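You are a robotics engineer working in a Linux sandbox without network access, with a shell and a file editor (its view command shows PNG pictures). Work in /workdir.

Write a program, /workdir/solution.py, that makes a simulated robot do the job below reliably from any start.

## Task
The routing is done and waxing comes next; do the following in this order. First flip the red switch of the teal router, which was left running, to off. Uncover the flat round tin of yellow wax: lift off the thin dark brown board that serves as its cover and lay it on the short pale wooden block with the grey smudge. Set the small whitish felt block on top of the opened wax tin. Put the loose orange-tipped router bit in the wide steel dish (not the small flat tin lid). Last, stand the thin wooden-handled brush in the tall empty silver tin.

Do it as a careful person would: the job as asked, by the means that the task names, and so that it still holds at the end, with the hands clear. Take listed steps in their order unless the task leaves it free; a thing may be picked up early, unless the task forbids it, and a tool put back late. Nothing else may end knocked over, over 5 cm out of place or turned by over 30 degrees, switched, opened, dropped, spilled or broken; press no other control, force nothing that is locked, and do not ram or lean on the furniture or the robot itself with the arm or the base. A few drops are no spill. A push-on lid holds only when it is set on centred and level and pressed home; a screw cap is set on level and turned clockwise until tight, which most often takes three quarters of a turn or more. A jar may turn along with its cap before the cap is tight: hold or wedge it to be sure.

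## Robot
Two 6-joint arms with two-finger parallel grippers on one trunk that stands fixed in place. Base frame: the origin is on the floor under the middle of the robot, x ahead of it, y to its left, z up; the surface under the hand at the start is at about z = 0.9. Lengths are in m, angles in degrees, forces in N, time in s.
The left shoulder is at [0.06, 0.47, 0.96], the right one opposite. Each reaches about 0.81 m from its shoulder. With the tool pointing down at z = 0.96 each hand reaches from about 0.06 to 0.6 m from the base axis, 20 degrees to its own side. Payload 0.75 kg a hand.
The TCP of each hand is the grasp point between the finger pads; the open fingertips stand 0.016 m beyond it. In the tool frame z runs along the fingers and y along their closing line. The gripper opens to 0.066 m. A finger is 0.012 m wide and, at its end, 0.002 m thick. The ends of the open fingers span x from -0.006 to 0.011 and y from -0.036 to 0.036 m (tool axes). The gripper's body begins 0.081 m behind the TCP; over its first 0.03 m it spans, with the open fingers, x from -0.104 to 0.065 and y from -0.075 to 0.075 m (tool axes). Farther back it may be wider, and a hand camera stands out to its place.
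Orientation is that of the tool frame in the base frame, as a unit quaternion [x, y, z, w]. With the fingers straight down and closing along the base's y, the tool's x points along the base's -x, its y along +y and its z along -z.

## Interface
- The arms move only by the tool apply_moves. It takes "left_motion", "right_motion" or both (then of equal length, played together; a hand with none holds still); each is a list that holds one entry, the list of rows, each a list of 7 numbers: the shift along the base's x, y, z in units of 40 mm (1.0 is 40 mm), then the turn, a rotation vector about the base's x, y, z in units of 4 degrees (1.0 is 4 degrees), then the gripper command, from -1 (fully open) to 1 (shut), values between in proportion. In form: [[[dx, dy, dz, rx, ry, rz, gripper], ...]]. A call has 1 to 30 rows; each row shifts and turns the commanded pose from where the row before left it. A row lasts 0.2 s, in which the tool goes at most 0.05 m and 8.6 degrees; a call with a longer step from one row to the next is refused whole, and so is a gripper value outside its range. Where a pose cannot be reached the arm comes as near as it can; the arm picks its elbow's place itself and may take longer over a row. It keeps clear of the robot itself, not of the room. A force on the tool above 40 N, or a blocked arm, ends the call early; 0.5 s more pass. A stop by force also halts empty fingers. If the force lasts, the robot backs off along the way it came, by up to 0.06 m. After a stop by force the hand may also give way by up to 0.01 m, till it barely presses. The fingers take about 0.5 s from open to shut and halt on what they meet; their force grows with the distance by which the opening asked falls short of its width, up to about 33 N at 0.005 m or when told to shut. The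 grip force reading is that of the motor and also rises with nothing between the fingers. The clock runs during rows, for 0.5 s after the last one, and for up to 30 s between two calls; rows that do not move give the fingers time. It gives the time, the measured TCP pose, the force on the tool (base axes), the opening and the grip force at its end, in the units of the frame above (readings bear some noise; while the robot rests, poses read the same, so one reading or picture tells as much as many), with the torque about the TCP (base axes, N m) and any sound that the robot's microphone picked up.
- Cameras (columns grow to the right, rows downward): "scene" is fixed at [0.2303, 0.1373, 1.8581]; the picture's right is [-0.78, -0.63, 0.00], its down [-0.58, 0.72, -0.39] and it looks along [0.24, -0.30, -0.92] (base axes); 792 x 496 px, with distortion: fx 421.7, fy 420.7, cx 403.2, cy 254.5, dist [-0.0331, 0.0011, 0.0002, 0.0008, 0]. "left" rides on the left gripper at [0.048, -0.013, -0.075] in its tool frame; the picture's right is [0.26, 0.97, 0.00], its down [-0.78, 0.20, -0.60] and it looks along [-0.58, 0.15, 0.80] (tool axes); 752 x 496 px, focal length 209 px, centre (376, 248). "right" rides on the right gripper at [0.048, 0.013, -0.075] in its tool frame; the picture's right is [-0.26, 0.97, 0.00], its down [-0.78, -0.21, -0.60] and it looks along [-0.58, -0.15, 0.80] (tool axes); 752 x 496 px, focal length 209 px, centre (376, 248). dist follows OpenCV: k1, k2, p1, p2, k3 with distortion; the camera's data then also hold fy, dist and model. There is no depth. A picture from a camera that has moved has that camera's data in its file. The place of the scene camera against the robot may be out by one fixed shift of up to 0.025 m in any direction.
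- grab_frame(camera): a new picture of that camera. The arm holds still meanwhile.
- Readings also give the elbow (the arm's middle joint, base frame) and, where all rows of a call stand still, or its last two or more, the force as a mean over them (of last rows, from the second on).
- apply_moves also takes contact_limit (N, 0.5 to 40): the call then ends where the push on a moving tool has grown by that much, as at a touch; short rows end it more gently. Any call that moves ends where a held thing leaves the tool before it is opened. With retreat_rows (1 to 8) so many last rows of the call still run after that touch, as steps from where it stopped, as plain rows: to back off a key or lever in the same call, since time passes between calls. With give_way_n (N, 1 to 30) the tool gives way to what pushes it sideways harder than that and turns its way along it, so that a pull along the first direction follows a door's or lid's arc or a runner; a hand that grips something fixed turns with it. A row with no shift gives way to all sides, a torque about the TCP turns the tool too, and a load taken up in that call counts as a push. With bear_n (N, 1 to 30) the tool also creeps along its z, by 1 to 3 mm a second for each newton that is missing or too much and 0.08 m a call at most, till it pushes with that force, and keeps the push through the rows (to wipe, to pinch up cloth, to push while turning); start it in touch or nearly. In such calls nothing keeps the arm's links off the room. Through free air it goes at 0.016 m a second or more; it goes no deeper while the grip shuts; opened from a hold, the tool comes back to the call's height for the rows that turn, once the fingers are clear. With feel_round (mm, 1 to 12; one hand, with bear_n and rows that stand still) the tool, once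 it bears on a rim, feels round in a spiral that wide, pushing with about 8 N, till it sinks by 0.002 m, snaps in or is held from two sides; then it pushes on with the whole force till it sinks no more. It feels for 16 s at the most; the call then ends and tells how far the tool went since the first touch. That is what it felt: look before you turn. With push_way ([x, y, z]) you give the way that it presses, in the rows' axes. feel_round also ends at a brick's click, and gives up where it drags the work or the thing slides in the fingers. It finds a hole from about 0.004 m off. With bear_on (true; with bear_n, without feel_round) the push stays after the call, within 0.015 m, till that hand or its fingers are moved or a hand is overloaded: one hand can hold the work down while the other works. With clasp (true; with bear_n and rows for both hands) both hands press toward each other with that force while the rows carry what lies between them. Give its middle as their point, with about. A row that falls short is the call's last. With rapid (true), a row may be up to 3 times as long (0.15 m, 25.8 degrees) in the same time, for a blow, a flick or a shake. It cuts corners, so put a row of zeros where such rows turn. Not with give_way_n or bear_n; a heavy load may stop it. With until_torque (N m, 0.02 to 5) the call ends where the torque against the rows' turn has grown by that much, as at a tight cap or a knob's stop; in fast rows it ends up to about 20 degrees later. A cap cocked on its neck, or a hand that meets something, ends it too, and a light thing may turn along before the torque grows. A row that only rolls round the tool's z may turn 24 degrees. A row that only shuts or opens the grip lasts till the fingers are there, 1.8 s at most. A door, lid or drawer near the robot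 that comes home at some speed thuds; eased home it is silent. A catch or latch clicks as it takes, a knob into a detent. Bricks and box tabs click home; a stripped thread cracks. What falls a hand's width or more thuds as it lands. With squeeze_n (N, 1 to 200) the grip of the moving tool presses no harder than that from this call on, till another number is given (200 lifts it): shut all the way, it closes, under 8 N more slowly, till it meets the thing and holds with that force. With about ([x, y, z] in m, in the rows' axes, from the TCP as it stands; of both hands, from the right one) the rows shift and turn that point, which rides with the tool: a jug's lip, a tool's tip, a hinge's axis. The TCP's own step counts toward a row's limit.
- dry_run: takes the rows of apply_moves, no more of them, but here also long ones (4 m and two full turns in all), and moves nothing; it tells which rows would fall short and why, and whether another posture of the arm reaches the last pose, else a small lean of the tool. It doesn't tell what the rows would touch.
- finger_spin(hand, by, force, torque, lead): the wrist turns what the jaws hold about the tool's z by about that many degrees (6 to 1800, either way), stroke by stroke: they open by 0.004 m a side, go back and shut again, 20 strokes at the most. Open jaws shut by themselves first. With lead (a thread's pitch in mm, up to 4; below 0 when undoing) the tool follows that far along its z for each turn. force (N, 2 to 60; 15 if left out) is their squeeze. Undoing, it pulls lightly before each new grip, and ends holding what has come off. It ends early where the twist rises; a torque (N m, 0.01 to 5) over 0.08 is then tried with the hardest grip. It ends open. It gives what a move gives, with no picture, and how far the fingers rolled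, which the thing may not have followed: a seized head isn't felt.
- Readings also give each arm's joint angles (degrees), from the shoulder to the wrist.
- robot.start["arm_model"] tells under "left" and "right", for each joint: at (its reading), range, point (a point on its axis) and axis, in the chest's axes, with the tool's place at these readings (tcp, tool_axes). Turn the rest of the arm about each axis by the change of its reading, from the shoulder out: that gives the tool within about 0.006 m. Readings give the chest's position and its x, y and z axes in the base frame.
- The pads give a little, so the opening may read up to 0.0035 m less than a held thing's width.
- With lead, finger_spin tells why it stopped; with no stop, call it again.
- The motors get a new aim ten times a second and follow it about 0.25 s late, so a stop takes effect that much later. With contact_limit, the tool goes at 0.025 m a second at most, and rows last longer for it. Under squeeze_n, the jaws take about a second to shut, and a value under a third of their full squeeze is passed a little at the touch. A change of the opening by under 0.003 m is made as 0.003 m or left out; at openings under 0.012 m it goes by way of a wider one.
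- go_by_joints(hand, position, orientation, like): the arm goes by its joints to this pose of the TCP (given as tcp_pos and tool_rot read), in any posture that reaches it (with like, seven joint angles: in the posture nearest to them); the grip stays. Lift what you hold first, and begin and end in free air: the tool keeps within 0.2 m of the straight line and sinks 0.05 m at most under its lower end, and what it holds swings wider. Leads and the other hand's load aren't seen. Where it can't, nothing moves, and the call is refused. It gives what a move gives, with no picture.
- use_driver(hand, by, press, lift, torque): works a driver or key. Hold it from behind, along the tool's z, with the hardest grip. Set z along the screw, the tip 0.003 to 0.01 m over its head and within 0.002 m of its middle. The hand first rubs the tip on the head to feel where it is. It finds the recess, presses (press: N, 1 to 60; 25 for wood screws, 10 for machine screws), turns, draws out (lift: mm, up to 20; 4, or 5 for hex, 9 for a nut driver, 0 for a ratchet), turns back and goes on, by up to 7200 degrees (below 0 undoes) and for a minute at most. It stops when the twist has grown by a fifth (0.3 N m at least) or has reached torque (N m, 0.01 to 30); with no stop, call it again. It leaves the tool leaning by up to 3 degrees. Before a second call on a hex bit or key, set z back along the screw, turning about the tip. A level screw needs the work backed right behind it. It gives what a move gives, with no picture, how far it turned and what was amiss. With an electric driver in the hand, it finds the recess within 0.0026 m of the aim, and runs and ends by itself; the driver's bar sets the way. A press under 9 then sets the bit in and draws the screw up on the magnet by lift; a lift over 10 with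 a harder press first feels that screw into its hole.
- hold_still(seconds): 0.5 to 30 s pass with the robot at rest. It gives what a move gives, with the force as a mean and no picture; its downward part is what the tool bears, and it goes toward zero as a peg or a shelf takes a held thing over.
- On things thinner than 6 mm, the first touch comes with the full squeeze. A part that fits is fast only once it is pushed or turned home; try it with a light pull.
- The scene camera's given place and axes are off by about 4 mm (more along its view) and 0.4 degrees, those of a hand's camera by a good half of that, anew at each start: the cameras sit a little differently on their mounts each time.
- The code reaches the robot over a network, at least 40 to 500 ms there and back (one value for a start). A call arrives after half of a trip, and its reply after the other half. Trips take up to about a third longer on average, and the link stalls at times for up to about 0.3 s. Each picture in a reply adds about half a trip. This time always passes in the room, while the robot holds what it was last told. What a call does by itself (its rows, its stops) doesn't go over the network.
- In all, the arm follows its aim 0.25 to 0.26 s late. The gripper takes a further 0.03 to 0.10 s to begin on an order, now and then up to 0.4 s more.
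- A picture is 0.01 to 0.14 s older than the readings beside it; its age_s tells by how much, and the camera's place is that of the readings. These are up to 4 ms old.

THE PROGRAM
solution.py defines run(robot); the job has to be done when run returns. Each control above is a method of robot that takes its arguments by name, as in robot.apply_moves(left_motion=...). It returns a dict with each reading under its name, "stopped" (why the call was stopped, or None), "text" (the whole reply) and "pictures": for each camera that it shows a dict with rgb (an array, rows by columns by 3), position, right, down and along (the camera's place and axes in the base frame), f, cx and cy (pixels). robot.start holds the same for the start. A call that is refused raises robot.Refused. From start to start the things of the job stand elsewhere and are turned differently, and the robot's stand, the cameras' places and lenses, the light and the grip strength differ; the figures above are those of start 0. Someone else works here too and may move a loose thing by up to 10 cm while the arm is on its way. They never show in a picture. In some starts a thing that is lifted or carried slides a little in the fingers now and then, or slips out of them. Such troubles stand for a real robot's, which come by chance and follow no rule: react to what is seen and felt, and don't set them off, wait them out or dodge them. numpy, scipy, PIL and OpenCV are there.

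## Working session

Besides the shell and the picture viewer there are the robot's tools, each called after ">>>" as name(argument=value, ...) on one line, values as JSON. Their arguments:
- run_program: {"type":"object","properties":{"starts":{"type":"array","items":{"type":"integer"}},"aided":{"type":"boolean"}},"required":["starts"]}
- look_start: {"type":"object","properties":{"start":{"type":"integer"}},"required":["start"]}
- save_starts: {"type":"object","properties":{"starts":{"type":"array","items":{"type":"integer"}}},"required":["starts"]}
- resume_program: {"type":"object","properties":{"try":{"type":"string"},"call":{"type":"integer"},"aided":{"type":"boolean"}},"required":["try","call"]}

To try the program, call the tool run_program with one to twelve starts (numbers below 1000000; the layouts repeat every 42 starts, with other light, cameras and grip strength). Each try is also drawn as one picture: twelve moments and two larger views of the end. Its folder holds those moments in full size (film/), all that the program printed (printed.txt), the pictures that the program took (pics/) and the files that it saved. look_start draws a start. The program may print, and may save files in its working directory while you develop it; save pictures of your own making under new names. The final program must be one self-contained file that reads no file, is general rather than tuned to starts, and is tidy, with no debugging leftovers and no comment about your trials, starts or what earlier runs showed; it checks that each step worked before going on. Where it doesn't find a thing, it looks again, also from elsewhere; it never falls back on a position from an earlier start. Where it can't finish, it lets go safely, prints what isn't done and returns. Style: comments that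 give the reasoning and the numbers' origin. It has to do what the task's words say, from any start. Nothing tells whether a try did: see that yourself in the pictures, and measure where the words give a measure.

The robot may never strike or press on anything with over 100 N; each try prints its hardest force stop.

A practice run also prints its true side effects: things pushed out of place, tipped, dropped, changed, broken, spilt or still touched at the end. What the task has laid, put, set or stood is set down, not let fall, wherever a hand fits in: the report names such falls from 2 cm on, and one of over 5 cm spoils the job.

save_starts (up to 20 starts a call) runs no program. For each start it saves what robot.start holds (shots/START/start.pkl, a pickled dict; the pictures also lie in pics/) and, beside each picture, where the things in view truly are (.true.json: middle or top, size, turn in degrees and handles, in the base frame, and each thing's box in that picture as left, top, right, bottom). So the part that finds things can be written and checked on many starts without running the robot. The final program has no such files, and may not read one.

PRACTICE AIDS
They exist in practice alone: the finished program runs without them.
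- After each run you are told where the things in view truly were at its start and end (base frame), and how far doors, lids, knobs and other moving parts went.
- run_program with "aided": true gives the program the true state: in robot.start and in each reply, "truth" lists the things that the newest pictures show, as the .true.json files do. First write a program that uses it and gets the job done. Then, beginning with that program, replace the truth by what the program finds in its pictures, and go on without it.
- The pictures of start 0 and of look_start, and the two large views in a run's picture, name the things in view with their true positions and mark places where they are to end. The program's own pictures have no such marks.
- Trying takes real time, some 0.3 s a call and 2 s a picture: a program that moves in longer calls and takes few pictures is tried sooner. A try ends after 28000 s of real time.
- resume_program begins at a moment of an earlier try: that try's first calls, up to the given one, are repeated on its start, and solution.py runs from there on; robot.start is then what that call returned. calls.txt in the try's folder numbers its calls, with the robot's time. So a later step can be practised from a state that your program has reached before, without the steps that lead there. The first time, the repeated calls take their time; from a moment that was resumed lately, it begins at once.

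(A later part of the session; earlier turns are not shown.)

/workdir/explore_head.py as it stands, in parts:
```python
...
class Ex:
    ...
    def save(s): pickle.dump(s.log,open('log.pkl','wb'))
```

```bash
cd /workdir && cat src/b_shapes.py src/f_arms.py
```

```text
# ---------------------------------------------------------------- shapes

class Solid:
    """A convex body, with sample points on its edges and faces.

    colour names its entry in COLOURS. outline tells which edges show in a picture: 'all', only the
    'silhouette' (dark or rounded bodies), the 'rims' of a cup's mouth and floor, or None (a rough
    stand-in that only takes up room). A hollow solid is a cup, open at its top.
    """

    def __init__(self, corners, colour=None, outline=None, hollow=False):
        self.corners = corners = np.array(corners, float)
        self.colour, self.outline, self.hollow = colour, outline, hollow
        hull = ConvexHull(corners)
        self.planes = np.unique(hull.equations.round(7), axis=0)
        self.centre = (corners.min(0) + corners.max(0)) / 2
        self.radius = length(corners - self.centre).max()
        edges, faces = [], []
        for i, triangle in enumerate(hull.simplices):
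            normal = hull.equations[i, :3]
            for k, j in enumerate(hull.neighbors[i]):
                a, b = corners[np.delete(triangle, k)]
                if j > i and normal @ hull.equations[j, :3] < 0.9999:
                    n = max(1, round(length(b - a) / 0.004))
                    edges += [[a + (b - a) * (t + 0.5) / n, unit(b - a), normal, hull.equations[j, :3]]
                              for t in range(n)]
            a, b, c = corners[triangle]
            n = int(max(length(b - a), length(c - a), length(c - b)) / 0.004) + 1
            u, v = combinations(np.arange(n + 1) / n, np.arange(n + 1) / n)
            points = (a + np.outer(u, b - a) + np.outer(v, c - a))[u + v < 1.0001]
            faces.append(np.c_[points, np.tile(normal, (len(points), 1))])
        self.edges = np.array(edges)            # point, tangent, and the two faces' normals
        self.faces = np.vstack(faces)           # point and normal
        # Spots for judging the colour keep away from the faces' rims, where pixels are mixed.
        points, normals = np.split(self.faces[::len(self.faces) // 400 + 1], 2, axis=1)
        outward = points - self.centre
        self.spots = points - 0.25 * (outward - normals * dot(outward, normals)[:, None]), normals

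    def skin(self, spacing):
        """The corners, and further points on the surface about this far apart."""
        points = np.vstack([self.corners, self.edges[:, 0], self.faces[:, :3]])
        firsts = np.unique(np.floor(points / spacing + 1e-3), axis=0, return_index=True)[1]
        return points[np.union1d(firsts, range(len(self.corners)))]

    def distance(self, points):
        """Distance to the surface, negative inside; near an edge it errs on the safe side."""
        beyond = points @ self.planes[:, :3].T + self.planes[:, 3]
        if not self.hollow:
            return beyond.max(-1)
        wall = beyond[..., np.abs(self.planes[:, 2]) < 0.9].max(-1)
        return np.hypot(wall, np.maximum(points[..., 2] - self.corners[:, 2].max(), 0)) - 0.002

    def colour_at(self, pose):
        """Felt turns yellow on the wax, whose top is 0.03 m up. Lower down, yellow is the brush's handle."""
        return 'waxed felt' if self.colour == 'felt' and pose[2, 3] > BENCH + 0.036 else self.colour

    def surface_over(self, points, up):
        """Where lines from points inside, going this way, come out."""
        rising = self.planes[self.planes[:, :3] @ up > 0.01]
        return points + np.outer((-(points @ rising[:, :3].T + rising[:, 3]) / (rising[:, :3] @ up)).min(1), up)

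    def hides(self, eye, points):
        """Which points have this body between them and the eye."""
        rays = points - eye
        to_centre = self.centre - eye
        along = np.clip(rays @ to_centre / length(rays) ** 2, 0, 1)
        near = length(rays * along[:, None] - to_centre) < self.radius
        slope = rays[near] @ self.planes[:, :3].T + 1e-12
        at = -(self.planes[:, :3] @ eye + self.planes[:, 3]) / slope
        entry, leave = np.where(slope < 0, at, -np.inf), np.where(slope > 0, at, np.inf).min(1)
        end = 1 - 0.002 / length(rays[near])    # a point does not hide behind its own surface
        hidden = (entry.max(1) < np.minimum(leave, end)) & (leave > 0)
        if self.hollow:
            hidden &= (self.planes[entry.argmax(1), 2] < 0.9) | (leave < end)
        near[near] = hidden
        return near


def box(x, y, z, **kind):
    """A box from its spans; a single number is a span that far to both sides."""
    spans = [(-s, s) if np.isscalar(s) else s for s in (x, y, z)]
    return Solid(list(itertools.product(*spans)), **kind)


def lathe(profile, pose=np.eye(4), facets=24, **kind):
    """A body of revolution about z from its (radius, z) profile."""
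    angles = np.arange(facets) * 2 * np.pi / facets
    rings = [np.c_[r * np.cos(angles), r * np.sin(angles), np.full(facets, z)] for r, z in profile]
    return Solid(place(pose, np.vstack(rings)), **kind)


def knob(y):
    return lathe([(0.011, -0.02), (0.0205, -0.008), (0.0205, 0.008), (0.011, 0.02)],
                 shift(0, y, 0.085) @ turn('x', 90 * DEG), 12, colour='black', outline='silhouette')


def paddle(angle):
    """The router's switch: it swings 24 degrees up (on) or down (off) about a pivot in the housing."""
    corners = box((-0.022, 0), 0.008, 0.003).corners
    return Solid(place(shift(-0.036, 0, 0.135) @ turn('y', angle), corners), 'red', 'silhouette')


PADDLE_ON, PADDLE_OFF = paddle(24 * DEG), paddle(-24 * DEG)

# The things' sizes, measured in calibrated close-ups. The origin is in the middle of each thing;
# the router's is under its base, with x pointing away from the switch.
SHAPES = {
    'router': [box(0.05, 0.033, (0.176, 0.222), colour='black', outline='silhouette'),      # battery
               box(0.041, 0.041, (0, 0.008), outline='silhouette'),                         # base
               knob(0.08), knob(-0.08),
               box(0.008, 0.062, (0.077, 0.093)),                                           # knobs' stems
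               box(0.034, 0.038, (0.008, 0.098)),                                           # posts, gearbox
               lathe([(0.036, 0.09), (0.036, 0.168)], facets=12),                           # motor
               box(0.047, 0.032, (0.168, 0.176)),                                           # collar
               PADDLE_ON],
    'board': [box(0.07, 0.025, 0.006, colour='walnut', outline='all')],
    'wax tin': [lathe([(0.042, -0.015), (0.042, 0.015)], facets=32, colour='wax', outline='all')],
    'block': [box(0.08, 0.029, 0.01, colour='maple', outline='all')],
    'dish': [lathe([(0.064, -0.01), (0.074, 0.021)], facets=48, colour='steel', outline='rims', hollow=True),
             lathe([(0.064, -0.021), (0.064, -0.01)])],                                     # its thick floor
    'tall tin': [lathe([(0.034, -0.0425), (0.034, 0.0425)], facets=32, colour='tin', outline='all', hollow=True)],
    'bit': [lathe([(0.009, 0.012), (0.009, 0.03)], facets=16, colour='orange', outline='silhouette'),
            lathe([(0.0032, -0.03), (0.0032, 0.012)], facets=8, outline='silhouette')],
    'brush': [box((-0.086, 0.041), 0.0062, 0.0035, colour='beech', outline='silhouette'),
              box((0.041, 0.063), 0.0072, 0.004, colour='steel', outline='silhouette'),
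              box((0.063, 0.086), 0.007, 0.0035, colour='bristle', outline='silhouette')],
    'felt': [box(0.0325, 0.0225, 0.01, colour='felt', outline='all')],
}
# With the brush in it, the tall tin's bright inside takes on the wood's tint.
FILLED_TIN = [Solid(SHAPES['tall tin'][0].corners, 'filled tin', 'all', hollow=True)]
SKINS = {name: np.vstack([solid.skin(0.012) for solid in solids]) for name, solids in SHAPES.items()}

# The gripper in tool axes: the spans given in the robot's description, split up by what pictures show.
TIP, PAD_X, WIDEST = 0.016, 0.0025, 0.066       # fingertips' z, middle of the pads, full opening
PALM = [box(0.022, 0.075, (-0.1, -0.077)),                      # rail
        box((-0.062, 0.022), 0.024, (-0.135, -0.09)),           # motor
        box((-0.105, -0.06), 0.023, (-0.132, -0.085)),          # housing opposite the camera
        box(0.03, 0.03, (-0.23, -0.135))]                       # wrist
CAMERA_BODY = box((0.022, 0.065), 0.026, (-0.1, -0.074))
FINGERS = {s: Solid([(x, s * y, z) for xs, thick, z in [((-0.004, 0.009), 0.002, TIP), ((-0.027, 0.029), 0.028, -0.05),
                                                       ((-0.022, 0.022), 0.03, -0.077)]
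                     for x in xs for y in (0, thick)]) for s in (-1, 1)}
LINKS = [lathe([(0.045, 0), (0.045, UPPER_ARM)], facets=8), lathe([(0.04, -0.03), (0.035, FOREARM)], facets=8)]
PALM_SKIN = np.vstack([solid.skin(0.022) for solid in PALM + [CAMERA_BODY]])
FINGER_SKINS = {s: solid.skin(0.011) for s, solid in FINGERS.items()}
FOREARM_SKIN = LINKS[1].skin(0.04)
# A finger's outline as its own camera sees it (outer ridge, tip, inner edge), fitted to pictures.
FINGER_OUTLINE = np.array([[0.0178, 0.0237, -0.0334], [0.0075, 0.001, 0.0181],
                           [-0.0024, 0.0004, 0.0167], [-0.0254, 0.0066, -0.0495]])


def finger_edges(opening):
    """Points and tangents along both fingers' outlines."""
    lines = [(a + t * (b - a) + [0, opening / 2, 0], unit(b - a)) for a, b, count in
             zip(FINGER_OUTLINE, FINGER_OUTLINE[1:], (14, 3, 14)) for t in (np.arange(count) + 0.7) / (count + 0.7)]
    return np.vstack([lines, np.multiply(lines, [1, -1, 1])]).transpose(1, 0, 2)


def gripper_skin(opening):
    return np.vstack([skin + [0, s * opening / 2, 0] for s, skin in FINGER_SKINS.items()] + [PALM_SKIN])


# ---------------------------------------------------------------- moving

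class Trouble(Exception):
    """Something did not go as planned."""


ROW_UNITS = np.array([0.04] * 3 + [4 * DEG] * 3)
BRISK, STEADY, GENTLE = 0.75, 0.35, 0.14                # paces, as shares of the longest step a row may take


def play_and_droop(joints):
    """How far short of its command friction stops each joint, and how far the arm's weight turns it on.

    Measured by stepping each joint to and fro. At the shoulder both grow with the wrist's reach.
    """
    reach = UPPER_ARM * np.sin(joints[1] + CRANK) + FOREARM * np.sin(joints[1] + joints[2])
    return np.array([[0.1, 0.48 + 1.45 * reach, 0.5, 0.12, 0.18, 0.1], [0, 3.1 * reach, 0.3, 0, 0, 0]]) * DEG


def row_share(steps):
    return np.maximum(length(steps[:, :3]) / 0.05, length(steps[:, 3:]) / (8.6 * DEG))


class Arms:
    """Turns ways in true joints into rows that make up for the joints' errors and play."""

    def __init__(self, robot, belief, planner):
        self.robot, self.belief, self.planner = robot, belief, planner
        self.slack = {side: np.zeros(6) for side in SIDES}      # where each command stands in the play, -1 to 1
        self.clicked = False
        self.jaws = {side: -1.0 for side in SIDES}

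    def send(self, side, steps):
        rows = np.c_[steps / ROW_UNITS, np.full(len(steps), self.jaws[side])]
        reply = self.robot.apply_moves(**{side + '_motion': [rows.tolist()]})
        self.belief.read(reply)
        self.clicked |= 'click' in reply['text']
        if reply['stopped']:
            self.slack[side] = np.zeros(6)
            raise Trouble(reply['stopped'])

    def set_jaws(self, side, opening):
        jaws = 1 - 2 * opening / WIDEST
        if jaws != self.jaws[side]:
            self.jaws[side] = jaws
            self.send(side, np.zeros((2, 6)))

    def follow(self, side, waypoints, pace):
        """Go through these joints, easing in and out."""
        corners = np.vstack([self.belief.joints[side], waypoints - self.belief.errors[side][:6]])
        way = np.vstack([np.linspace(a, b, 20, endpoint=False) for a, b in zip(corners, corners[1:])] + [corners[-1]])
        tools = tool_at(side, way)
        joint_share = np.abs(np.diff(way, axis=0)).max(1) / (12 * DEG)      # nor does any joint turn much faster
        sizes = np.maximum(row_share(step_between(tools[:-1], tools[1:])), joint_share)
        marks = np.r_[0, np.cumsum(sizes + 1e-9)]
        count = int(marks[-1] / pace) + 3
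        speeds = np.minimum(np.minimum(np.arange(count), np.arange(count)[::-1]) + 0.5, 2)
        way = np.stack([np.interp(np.r_[0, np.cumsum(speeds)] / speeds.sum(), marks / marks[-1], q) for q in way.T], -1)
        slack = [self.slack[side]]
        for step in np.diff(way, axis=0):       # a joint that turns back by 0.1 degrees has its play taken up
            slack.append(np.clip(slack[-1] + 2 * step / (0.1 * DEG), -1, 1))
        play, droop = np.moveaxis([play_and_droop(joints) for joints in way], 1, 0)
        aims = tool_at(side, way + play * slack - droop)
        steps = step_between(aims[:-1], aims[1:])
        parts = np.ceil(row_share(steps) / 0.97 + 1e-9).astype(int)
        steps = np.repeat(steps / parts[:, None], parts, 0)
        self.slack[side] = slack[-1]
        for rows in np.array_split(steps, (len(steps) + 29) // 30):
            self.send(side, rows)

    def reach(self, side, tool, pace=GENTLE, within=0.002, tries=3):
        """Go straight to a tool pose, and correct what is left; returns how far off it stays."""
        for _ in range(tries):
            here = self.belief.where(side)
            if apart(here, tool) > within:
                joints = self.planner.joints(side, bend(here, np.outer([0.25, 0.5, 0.75, 1], step_between(here, tool))))
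                if not smooth(np.vstack([self.belief.true_joints(side), joints])):
                    raise Trouble('the arm has no straight way there')
                self.follow(side, joints, pace)
            miss = apart(self.belief.where(side), tool)
            if miss > 0.012:        # more than friction explains: pushing on would only press harder
                break
        return miss

    def press_till_click(self, side, lowest):
        """Move the command on downwards, about 5 N at a time, and a last time after the click; then take it back."""
        step, count = np.array([[0, 0, -0.0025, 0, 0, 0]] * 2), 0
        while count < 7 and self.belief.where(side)[2, 3] > lowest:
            count, done = count + 1, self.clicked
            self.send(side, step)
            if done:
                break
        self.send(side, -step * count)

    def travel(self, side, goal):
        """Go to these joints by a free way, with whatever the hand holds."""
        belief = self.belief
        if length((goal - belief.true_joints(side)) * SWING) > 0.004:
            waypoints, gap = self.planner.route(side, goal)
            if gap < -0.001:
                raise Trouble('no free way for the %s arm' % side)
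            self.follow(side, waypoints, BRISK if gap > ROOM else STEADY)

    def park(self, *sides):
        for side in sides or SIDES:
            if length((PARK - self.belief.true_joints(side)) * SWING) > 0.06:
                self.travel(side, PARK)
```

View /workdir/runs/019_start215/film.png

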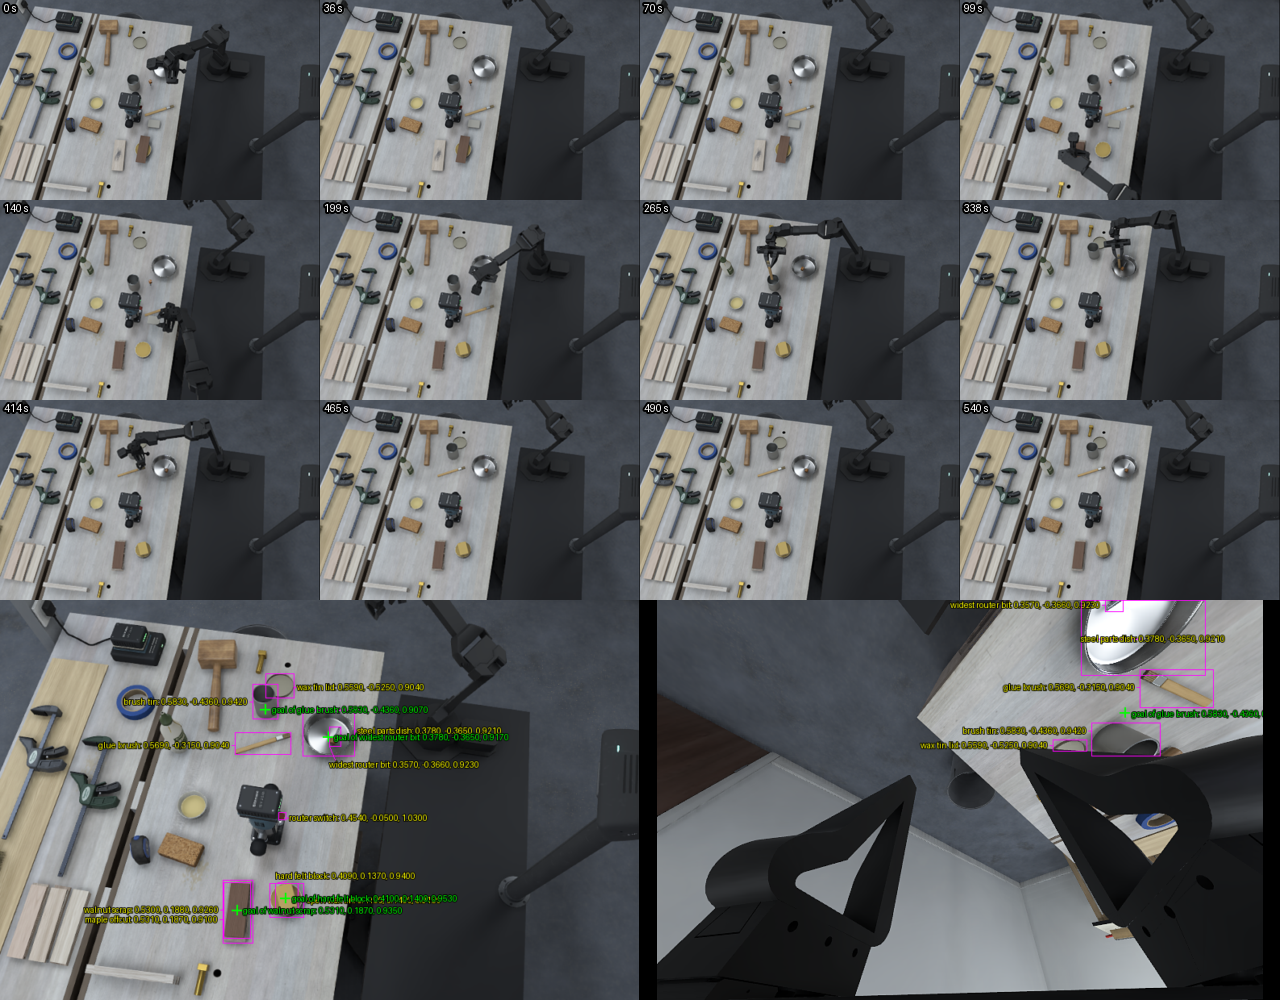

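```bash
cd /workdir && sed -n '95,250p' runs/019_start215/calls.txt | cut -c1-110 | awk '{printf "%s | ", $0; if (NR%3==0) print ""}' | head -70; ls runs/019_start215/pics | tr '\n' ' ' | sed 's/\.json//g' | tr ' ' '\n' | grep png | tr '\n' ' '; cat src/z_dev.py
```

```text
95 207.4 s grab_frame | 96 209.7 s apply_moves | 97 211.2 s apply_moves | 
98 213.5 s apply_moves | 99 214.9 s apply_moves | 100 215.3 s grab_frame | 
101 222.1 s apply_moves | 102 222.5 s grab_frame | 103 229.4 s apply_moves | 
104 229.8 s grab_frame | 105 231.9 s apply_moves | 106 233.8 s apply_moves | 
107 234.1 s grab_frame | 108 236.5 s apply_moves | 109 238.0 s apply_moves | 
110 239.7 s apply_moves | 111 241.5 s apply_moves | 112 241.9 s grab_frame | 
113 249.5 s apply_moves | 114 249.9 s grab_frame | 115 252.3 s apply_moves | 
116 252.7 s grab_frame | 117 254.9 s apply_moves | 118 259.0 s apply_moves | 
119 259.4 s grab_frame | 120 260.5 s grab_frame | 121 263.5 s apply_moves | 
122 263.8 s grab_frame | 123 264.6 s grab_frame | 124 270.7 s apply_moves | 
125 271.0 s grab_frame | 126 273.4 s apply_moves | 127 276.2 s apply_moves | 
128 276.6 s grab_frame | 129 279.2 s apply_moves | 130 280.6 s apply_moves | 
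131 282.7 s apply_moves | 132 284.2 s apply_moves | 133 284.5 s grab_frame | 
134 290.9 s apply_moves | 135 291.2 s grab_frame | 136 298.7 s apply_moves | 
137 299.1 s grab_frame | 138 303.9 s apply_moves | 139 305.7 s apply_moves | 
140 306.1 s grab_frame | 141 310.9 s apply_moves | 142 312.4 s apply_moves | 
143 313.8 s apply_moves | 144 315.3 s apply_moves | 145 317.0 s apply_moves | 
146 318.8 s apply_moves | 147 319.2 s grab_frame | 148 324.8 s apply_moves | 
149 325.2 s grab_frame | 150 326.0 s grab_frame | 151 328.2 s apply_moves | 
152 328.6 s grab_frame | 153 329.3 s grab_frame | 154 332.5 s apply_moves | 
155 336.6 s apply_moves | 156 337.0 s grab_frame | 157 338.1 s grab_frame | 
158 341.1 s apply_moves | 159 341.5 s grab_frame | 160 342.6 s grab_frame | 
161 349.5 s apply_moves | 162 355.1 s apply_moves | 163 355.5 s grab_frame | 
164 358.1 s apply_moves | 165 362.4 s apply_moves | 166 362.8 s grab_frame | 
167 363.8 s grab_frame | 168 366.8 s apply_moves | 169 367.2 s grab_frame | 
170 373.8 s apply_moves | 171 374.2 s grab_frame | 172 376.4 s apply_moves | 
173 379.1 s apply_moves | 174 379.4 s grab_frame | 175 381.6 s apply_moves | 
176 383.1 s apply_moves | 177 385.2 s apply_moves | 178 386.7 s apply_moves | 
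179 387.1 s grab_frame | 180 391.6 s apply_moves | 181 391.9 s grab_frame | 
182 399.0 s apply_moves | 183 399.4 s grab_frame | 184 401.8 s apply_moves | 
185 403.7 s apply_moves | 186 404.1 s grab_frame | 187 406.6 s apply_moves | 
188 408.3 s apply_moves | 189 410.0 s apply_moves | 190 412.1 s apply_moves | 
191 413.5 s apply_moves | 192 417.5 s apply_moves | 193 417.9 s grab_frame | 
194 424.1 s apply_moves | 195 424.5 s grab_frame | 196 426.9 s apply_moves | 
197 428.8 s apply_moves | 198 429.1 s grab_frame | 199 431.7 s apply_moves | 
200 433.8 s apply_moves | 201 435.2 s apply_moves | 202 439.2 s apply_moves | 
203 439.6 s grab_frame | 204 446.2 s apply_moves | 205 446.6 s grab_frame | 
206 448.9 s apply_moves | 207 450.8 s apply_moves | 208 451.2 s grab_frame | 
209 453.8 s apply_moves | 210 455.5 s apply_moves | 211 457.2 s apply_moves | 
212 459.3 s apply_moves | 213 460.8 s apply_moves | 214 464.9 s apply_moves | 
215 465.3 s grab_frame | 216 472.1 s apply_moves | 217 472.5 s grab_frame | 
218 475.4 s apply_moves | 219 477.7 s apply_moves | 220 479.2 s apply_moves | 
221 479.5 s grab_frame | 222 482.1 s apply_moves | 223 484.2 s apply_moves | 
224 485.9 s apply_moves | 225 490.0 s apply_moves | 226 490.4 s grab_frame | 
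227 496.8 s apply_moves | 228 497.1 s grab_frame | 229 499.5 s apply_moves | 
230 501.6 s apply_moves | 231 503.0 s apply_moves | 232 503.4 s grab_frame | 
233 506.0 s apply_moves | 234 507.6 s apply_moves | 235 509.3 s apply_moves | 
236 511.6 s apply_moves | 237 513.1 s apply_moves | 238 517.3 s apply_moves | 
239 517.7 s grab_frame | 240 524.0 s apply_moves | 241 524.4 s grab_frame | 
242 527.1 s apply_moves | 243 528.9 s apply_moves | 244 529.3 s grab_frame | 
245 531.9 s apply_moves | 246 534.0 s apply_moves | 247 535.5 s apply_moves | 
248 539.4 s apply_moves | 000_left.png 000_right.png 000_scene.png 004_scene.png 007_left.png 011_right.png 014_scene.png 017_right.png 022_right.png 033_right.png 036_scene.png 039_left.png 041_left.png 048_left.png 050_left.png 053_left.png 054_scene.png 059_left.png 064_left.png 067_scene.png 071_left.png 074_left.png 083_left.png 087_left.png 089_left.png 093_left.png 097_left.png 100_scene.png 102_right.png 106_right.png 111_right.png 114_right.png 116_right.png 119_right.png 125_right.png 127_scene.png 129_right.png 132_right.png 138_right.png 141_right.png 143_right.png 146_right.png 147_scene.png 149_right.png 150_scene.png 152_right.png 155_right.png 161_right.png 163_scene.png 165_right.png 168_right.png 176_right.png 178_right.png 179_scene.png 181_right.png 182_scene.png 185_right.png 186_scene.png 188_right.png 189_scene.png 192_right.png 196_right.png 197_scene.png 199_right.png 201_right.png 204_right.png 210_right.png 212_scene.png 214_right.png 217_right.png 225_scene.png 227_right.png 230_right.png 235_scene.png 237_right.png 240_right.png 248_scene.png 250_right.png 254_right.png 260_scene.png 262_right.png 266_right.png 274_scene.png 276_right.png 279_right.png # ================= dev wrapper
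import pickle, time, traceback
np.set_printoptions(precision=2, suppress=True, linewidth=220)
_TN={'router':'plunge router','board':'walnut scrap','wax tin':'open wax tin','block':'maple offcut','dish':'steel parts dish','tall tin':'brush tin','bit':'widest router bit','brush':'glue brush','felt':'hard felt block'}
_print=print; _DBG=open('dbg.txt','w')
def print(*a,**k):
    _print(*a,file=_DBG,flush=True)
    if a and isinstance(a[0],str) and any(w in a[0] for w in('TROUBLE','STOPPED','END','All done','Not done','Traceback')): _S['out']=_S.get('out',0)+1; (_S['out']<6 or 'END' in a[0] or 'done' in a[0] or 'Traceback' in a[0]) and _print(*a)
_LOG=[]; _S={'n':0,'truth':{}, 't':0}
def _snap(B):
    d={k:copy.deepcopy(v) for k,v in B.__dict__.items() if k not in('shapes','clutter','bare','random','inland')}
    d['off']=B.shapes['router'][-1] is PADDLE_OFF; d['filled']=B.shapes['tall tin'] is FILLED_TIN
    return d
_INJECT=False; _RNG=np.random.default_rng(); _DROP={}
def _inject(kw):
    (key,(rows,)),=kw.items(); B=_S.get('B'); name=B and B.load(key.split('_')[0]); rows=np.array(rows)
    if not name or B.opening[key.split('_')[0]]<.003 or rows[0,6]<.99 or np.abs(rows[:,:6]).max()<.01: return
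    _DROP.setdefault(name,int(_RNG.choice([2,2,3,3,4]))); _DROP[name]-=1
    if _DROP[name]: return
    cut=min(24,int(len(rows)*_RNG.uniform(.5,1))); rows=rows[:cut]; a=_RNG.uniform(0,6.28); kick=np.array([np.cos(a),np.sin(a),.1,0,0,0,0])*.6
    tail=np.zeros((6,7)); tail[0]=tail[1]=kick; tail[:3,6]=-1; tail[3:,6]=1; tail[2]-=kick; tail[3]-=kick
    kw[key]=[np.vstack([rows,tail]).tolist()]; return name
class _Robot:
    def __init__(s,r): s.r=r; s.start=r.start; s.Refused=r.Refused
    def __getattr__(s,k):
        def f(**kw):
            fake=_inject(kw) if k=='apply_moves' and _INJECT else None
            r=getattr(s.r,k)(**kw)
            if fake: r['stopped']='stopped (injected): the held thing left the tool '+fake
            _S['n']+=1; _S['t']=r.get('t',_S['t'])
            if 'truth' in r: _S['truth']={x['name']:x for x in r['truth']}
            _LOG.append(('call',_S['n'],k,kw,{a:(b if a!='pictures' else {c:{u:v for u,v in p.items() if u!='rgb'} for c,p in b.items()}) for a,b in r.items()}))
            if r.get('stopped'): print('   STOPPED',_S['n'],r['stopped'][:80])
            extra=[l for l in r.get('text','').split('\n') if not l.startswith(('left','right','chest','t:','taken'))]
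            extra=[l for l in extra if not l.startswith('stop')]
            if extra: print('   TEXT',_S['n'],extra)
            return r
        return f
_observe=Belief.observe
def _obs(B,camera,picture,wanted=(),everywhere=False):
    _S['B']=B; sn=_snap(B); t=time.process_time(); old={n:B.where(n) for n in B.things()}
    view,seen=_observe(B,camera,picture,wanted,everywhere)
    _LOG.append(('obs',_S['n'],camera,sn,wanted,everywhere,seen,_snap(B)))
    o=''
    for n in SHAPES:
        if n in B.poses and (n in wanted or n in B.holder):
            m,sh=view.match(n,B.shapes[n],B.where(n)); x=_S['truth'].get(_TN[n]); mv=apart(old[n],B.where(n))*1e3 if n in old else 99
            if len(wanted)>3 and n in seen and mv<10 and n!=wanted[0] and (not x or length((B.where(n)[:3,3]-x['centre'])[:2])<.008): continue
            if len(wanted)>3 and sh<.15 and n not in B.missing: continue
            e=np.round((B.where(n)[:3,3]-x['centre']+[0,0,.105*(n=='router')])*1e3).astype(int) if x else ''
            o+=f" {n}{'' if n in seen else '?'}{'!' if n in B.missing else ''} {m:.2f}/{sh:.1f} mv{mv:.0f} e{e}"
    print(f"{_S['n']:3d} t{_S['t']:.0f} look {camera} {time.process_time()-t:.1f}s",o,'UNKNOWN %s'%[n for n in SHAPES if n not in B.poses] if len(B.things())<9 else '',flush=True)
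    return view,seen
Belief.observe=_obs
_reach=Arms.reach
def _rch(A,side,tool,*a,**k):
    n=_S['n']; m=_reach(A,side,tool,*a,**k); e=step_between(tool,A.belief.where(side))
    print(f"{_S['n']:3d}   reach x{_S['n']-n} miss {m*1e3:.1f}",np.round(e[:3]*1e3,1),'F',_LOG[-1][4].get(side+'_contact_force') if _LOG[-1][0]=='call' else '')
    return m
Arms.reach=_rch
_jaws=Arms.set_jaws
def _jw(A,side,o):
    n=_S['n']; _jaws(A,side,o)
    if _S['n']>n and o==0: print(f"{_S['n']:3d}   shut {A.belief.opening[side]*1e3:.1f}")
Arms.set_jaws=_jw
def _desc(P,st): return 'NOWHERE' if st is NOWHERE else '%s cost %.1f az %.0f tilt %.0f q %s into %s leg %s'%(st.side,st.cost,np.arctan2(st.tool[1,2],st.tool[0,2])/DEG,np.arccos(-st.tool[2,2])/DEG,np.round(P.joints(st.side,st.tool)/DEG).astype(int),st.into,np.round(np.reshape(st.leg,(-1,3))[-1]*1e3).astype(int))
def _wrap(k):
    f=getattr(Planner,k)
    def g(P,*a,**kw):
        t=time.process_time(); _S['d']=_S.get('d',0)+1
        try: r=f(P,*a,**kw)
        finally: _S['d']-=1
        if not _S['d']:
            if k=='route': print(f"{_S['n']:3d}   route {a[0]} gap {r[1]*1e3:.0f} {time.process_time()-t:.1f}s")
            else: print(f"{_S['n']:3d} {k} {a[0] if k=='pick' else ''} {_desc(P,r)} {time.process_time()-t:.1f}s")
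        return r
    setattr(Planner,k,g)
for _k in('pick','leave','flip','route','drag'): _wrap(_k)
_tinit=Trouble.__init__
def _ti(s,*a):
    if 'stopped' not in a[0]: print(f"{_S['n']:3d} TROUBLE",*a)
    _tinit(s,*a)
Trouble.__init__=_ti
_run=run
def run(robot):
    t=time.time(); st=robot.start
    _LOG.append(('call',0,'start',{},{a:(b if a!='pictures' else {c:{u:v for u,v in p.items() if u!='rgb'} for c,p in b.items()}) for a,b in st.items()}))
    try: _run(_Robot(robot))
    except Exception: print(traceback.format_exc())
    finally:
        pickle.dump(_LOG,open('log.pkl','wb')); print('END sim %.0f real %.0f cpu %.0f'%(_S['t'],time.time()-t,time.process_time()))
```

```bash
cd /workdir && cat > sheet.py <<'EOF'
import sys,glob
from PIL import Image, ImageDraw
d=glob.glob('runs/%s_start%s'%tuple(sys.argv[1].split('.')))[0]; a,b=int(sys.argv[2]),int(sys.argv[3])
fs=[f for f in sorted(glob.glob(d+'/pics/*.png')) if a<=int(f.split('/')[-1][:3])<=b]
c=4; w,h=450,297
W=Image.new('RGB',(c*w,h*((len(fs)+c-1)//c)))
for i,f in enumerate(fs):
    im=Image.open(f).convert('RGB').resize((w,h),Image.LANCZOS); ImageDraw.Draw(im).text((4,4),f.split('/')[-1],fill=(255,255,0)); W.paste(im,((i%c)*w,(i//c)*h))
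W.save('v/sheet.png')
EOF
python3 sheet.py 019.215 127 182
```

```text
(no output)
```

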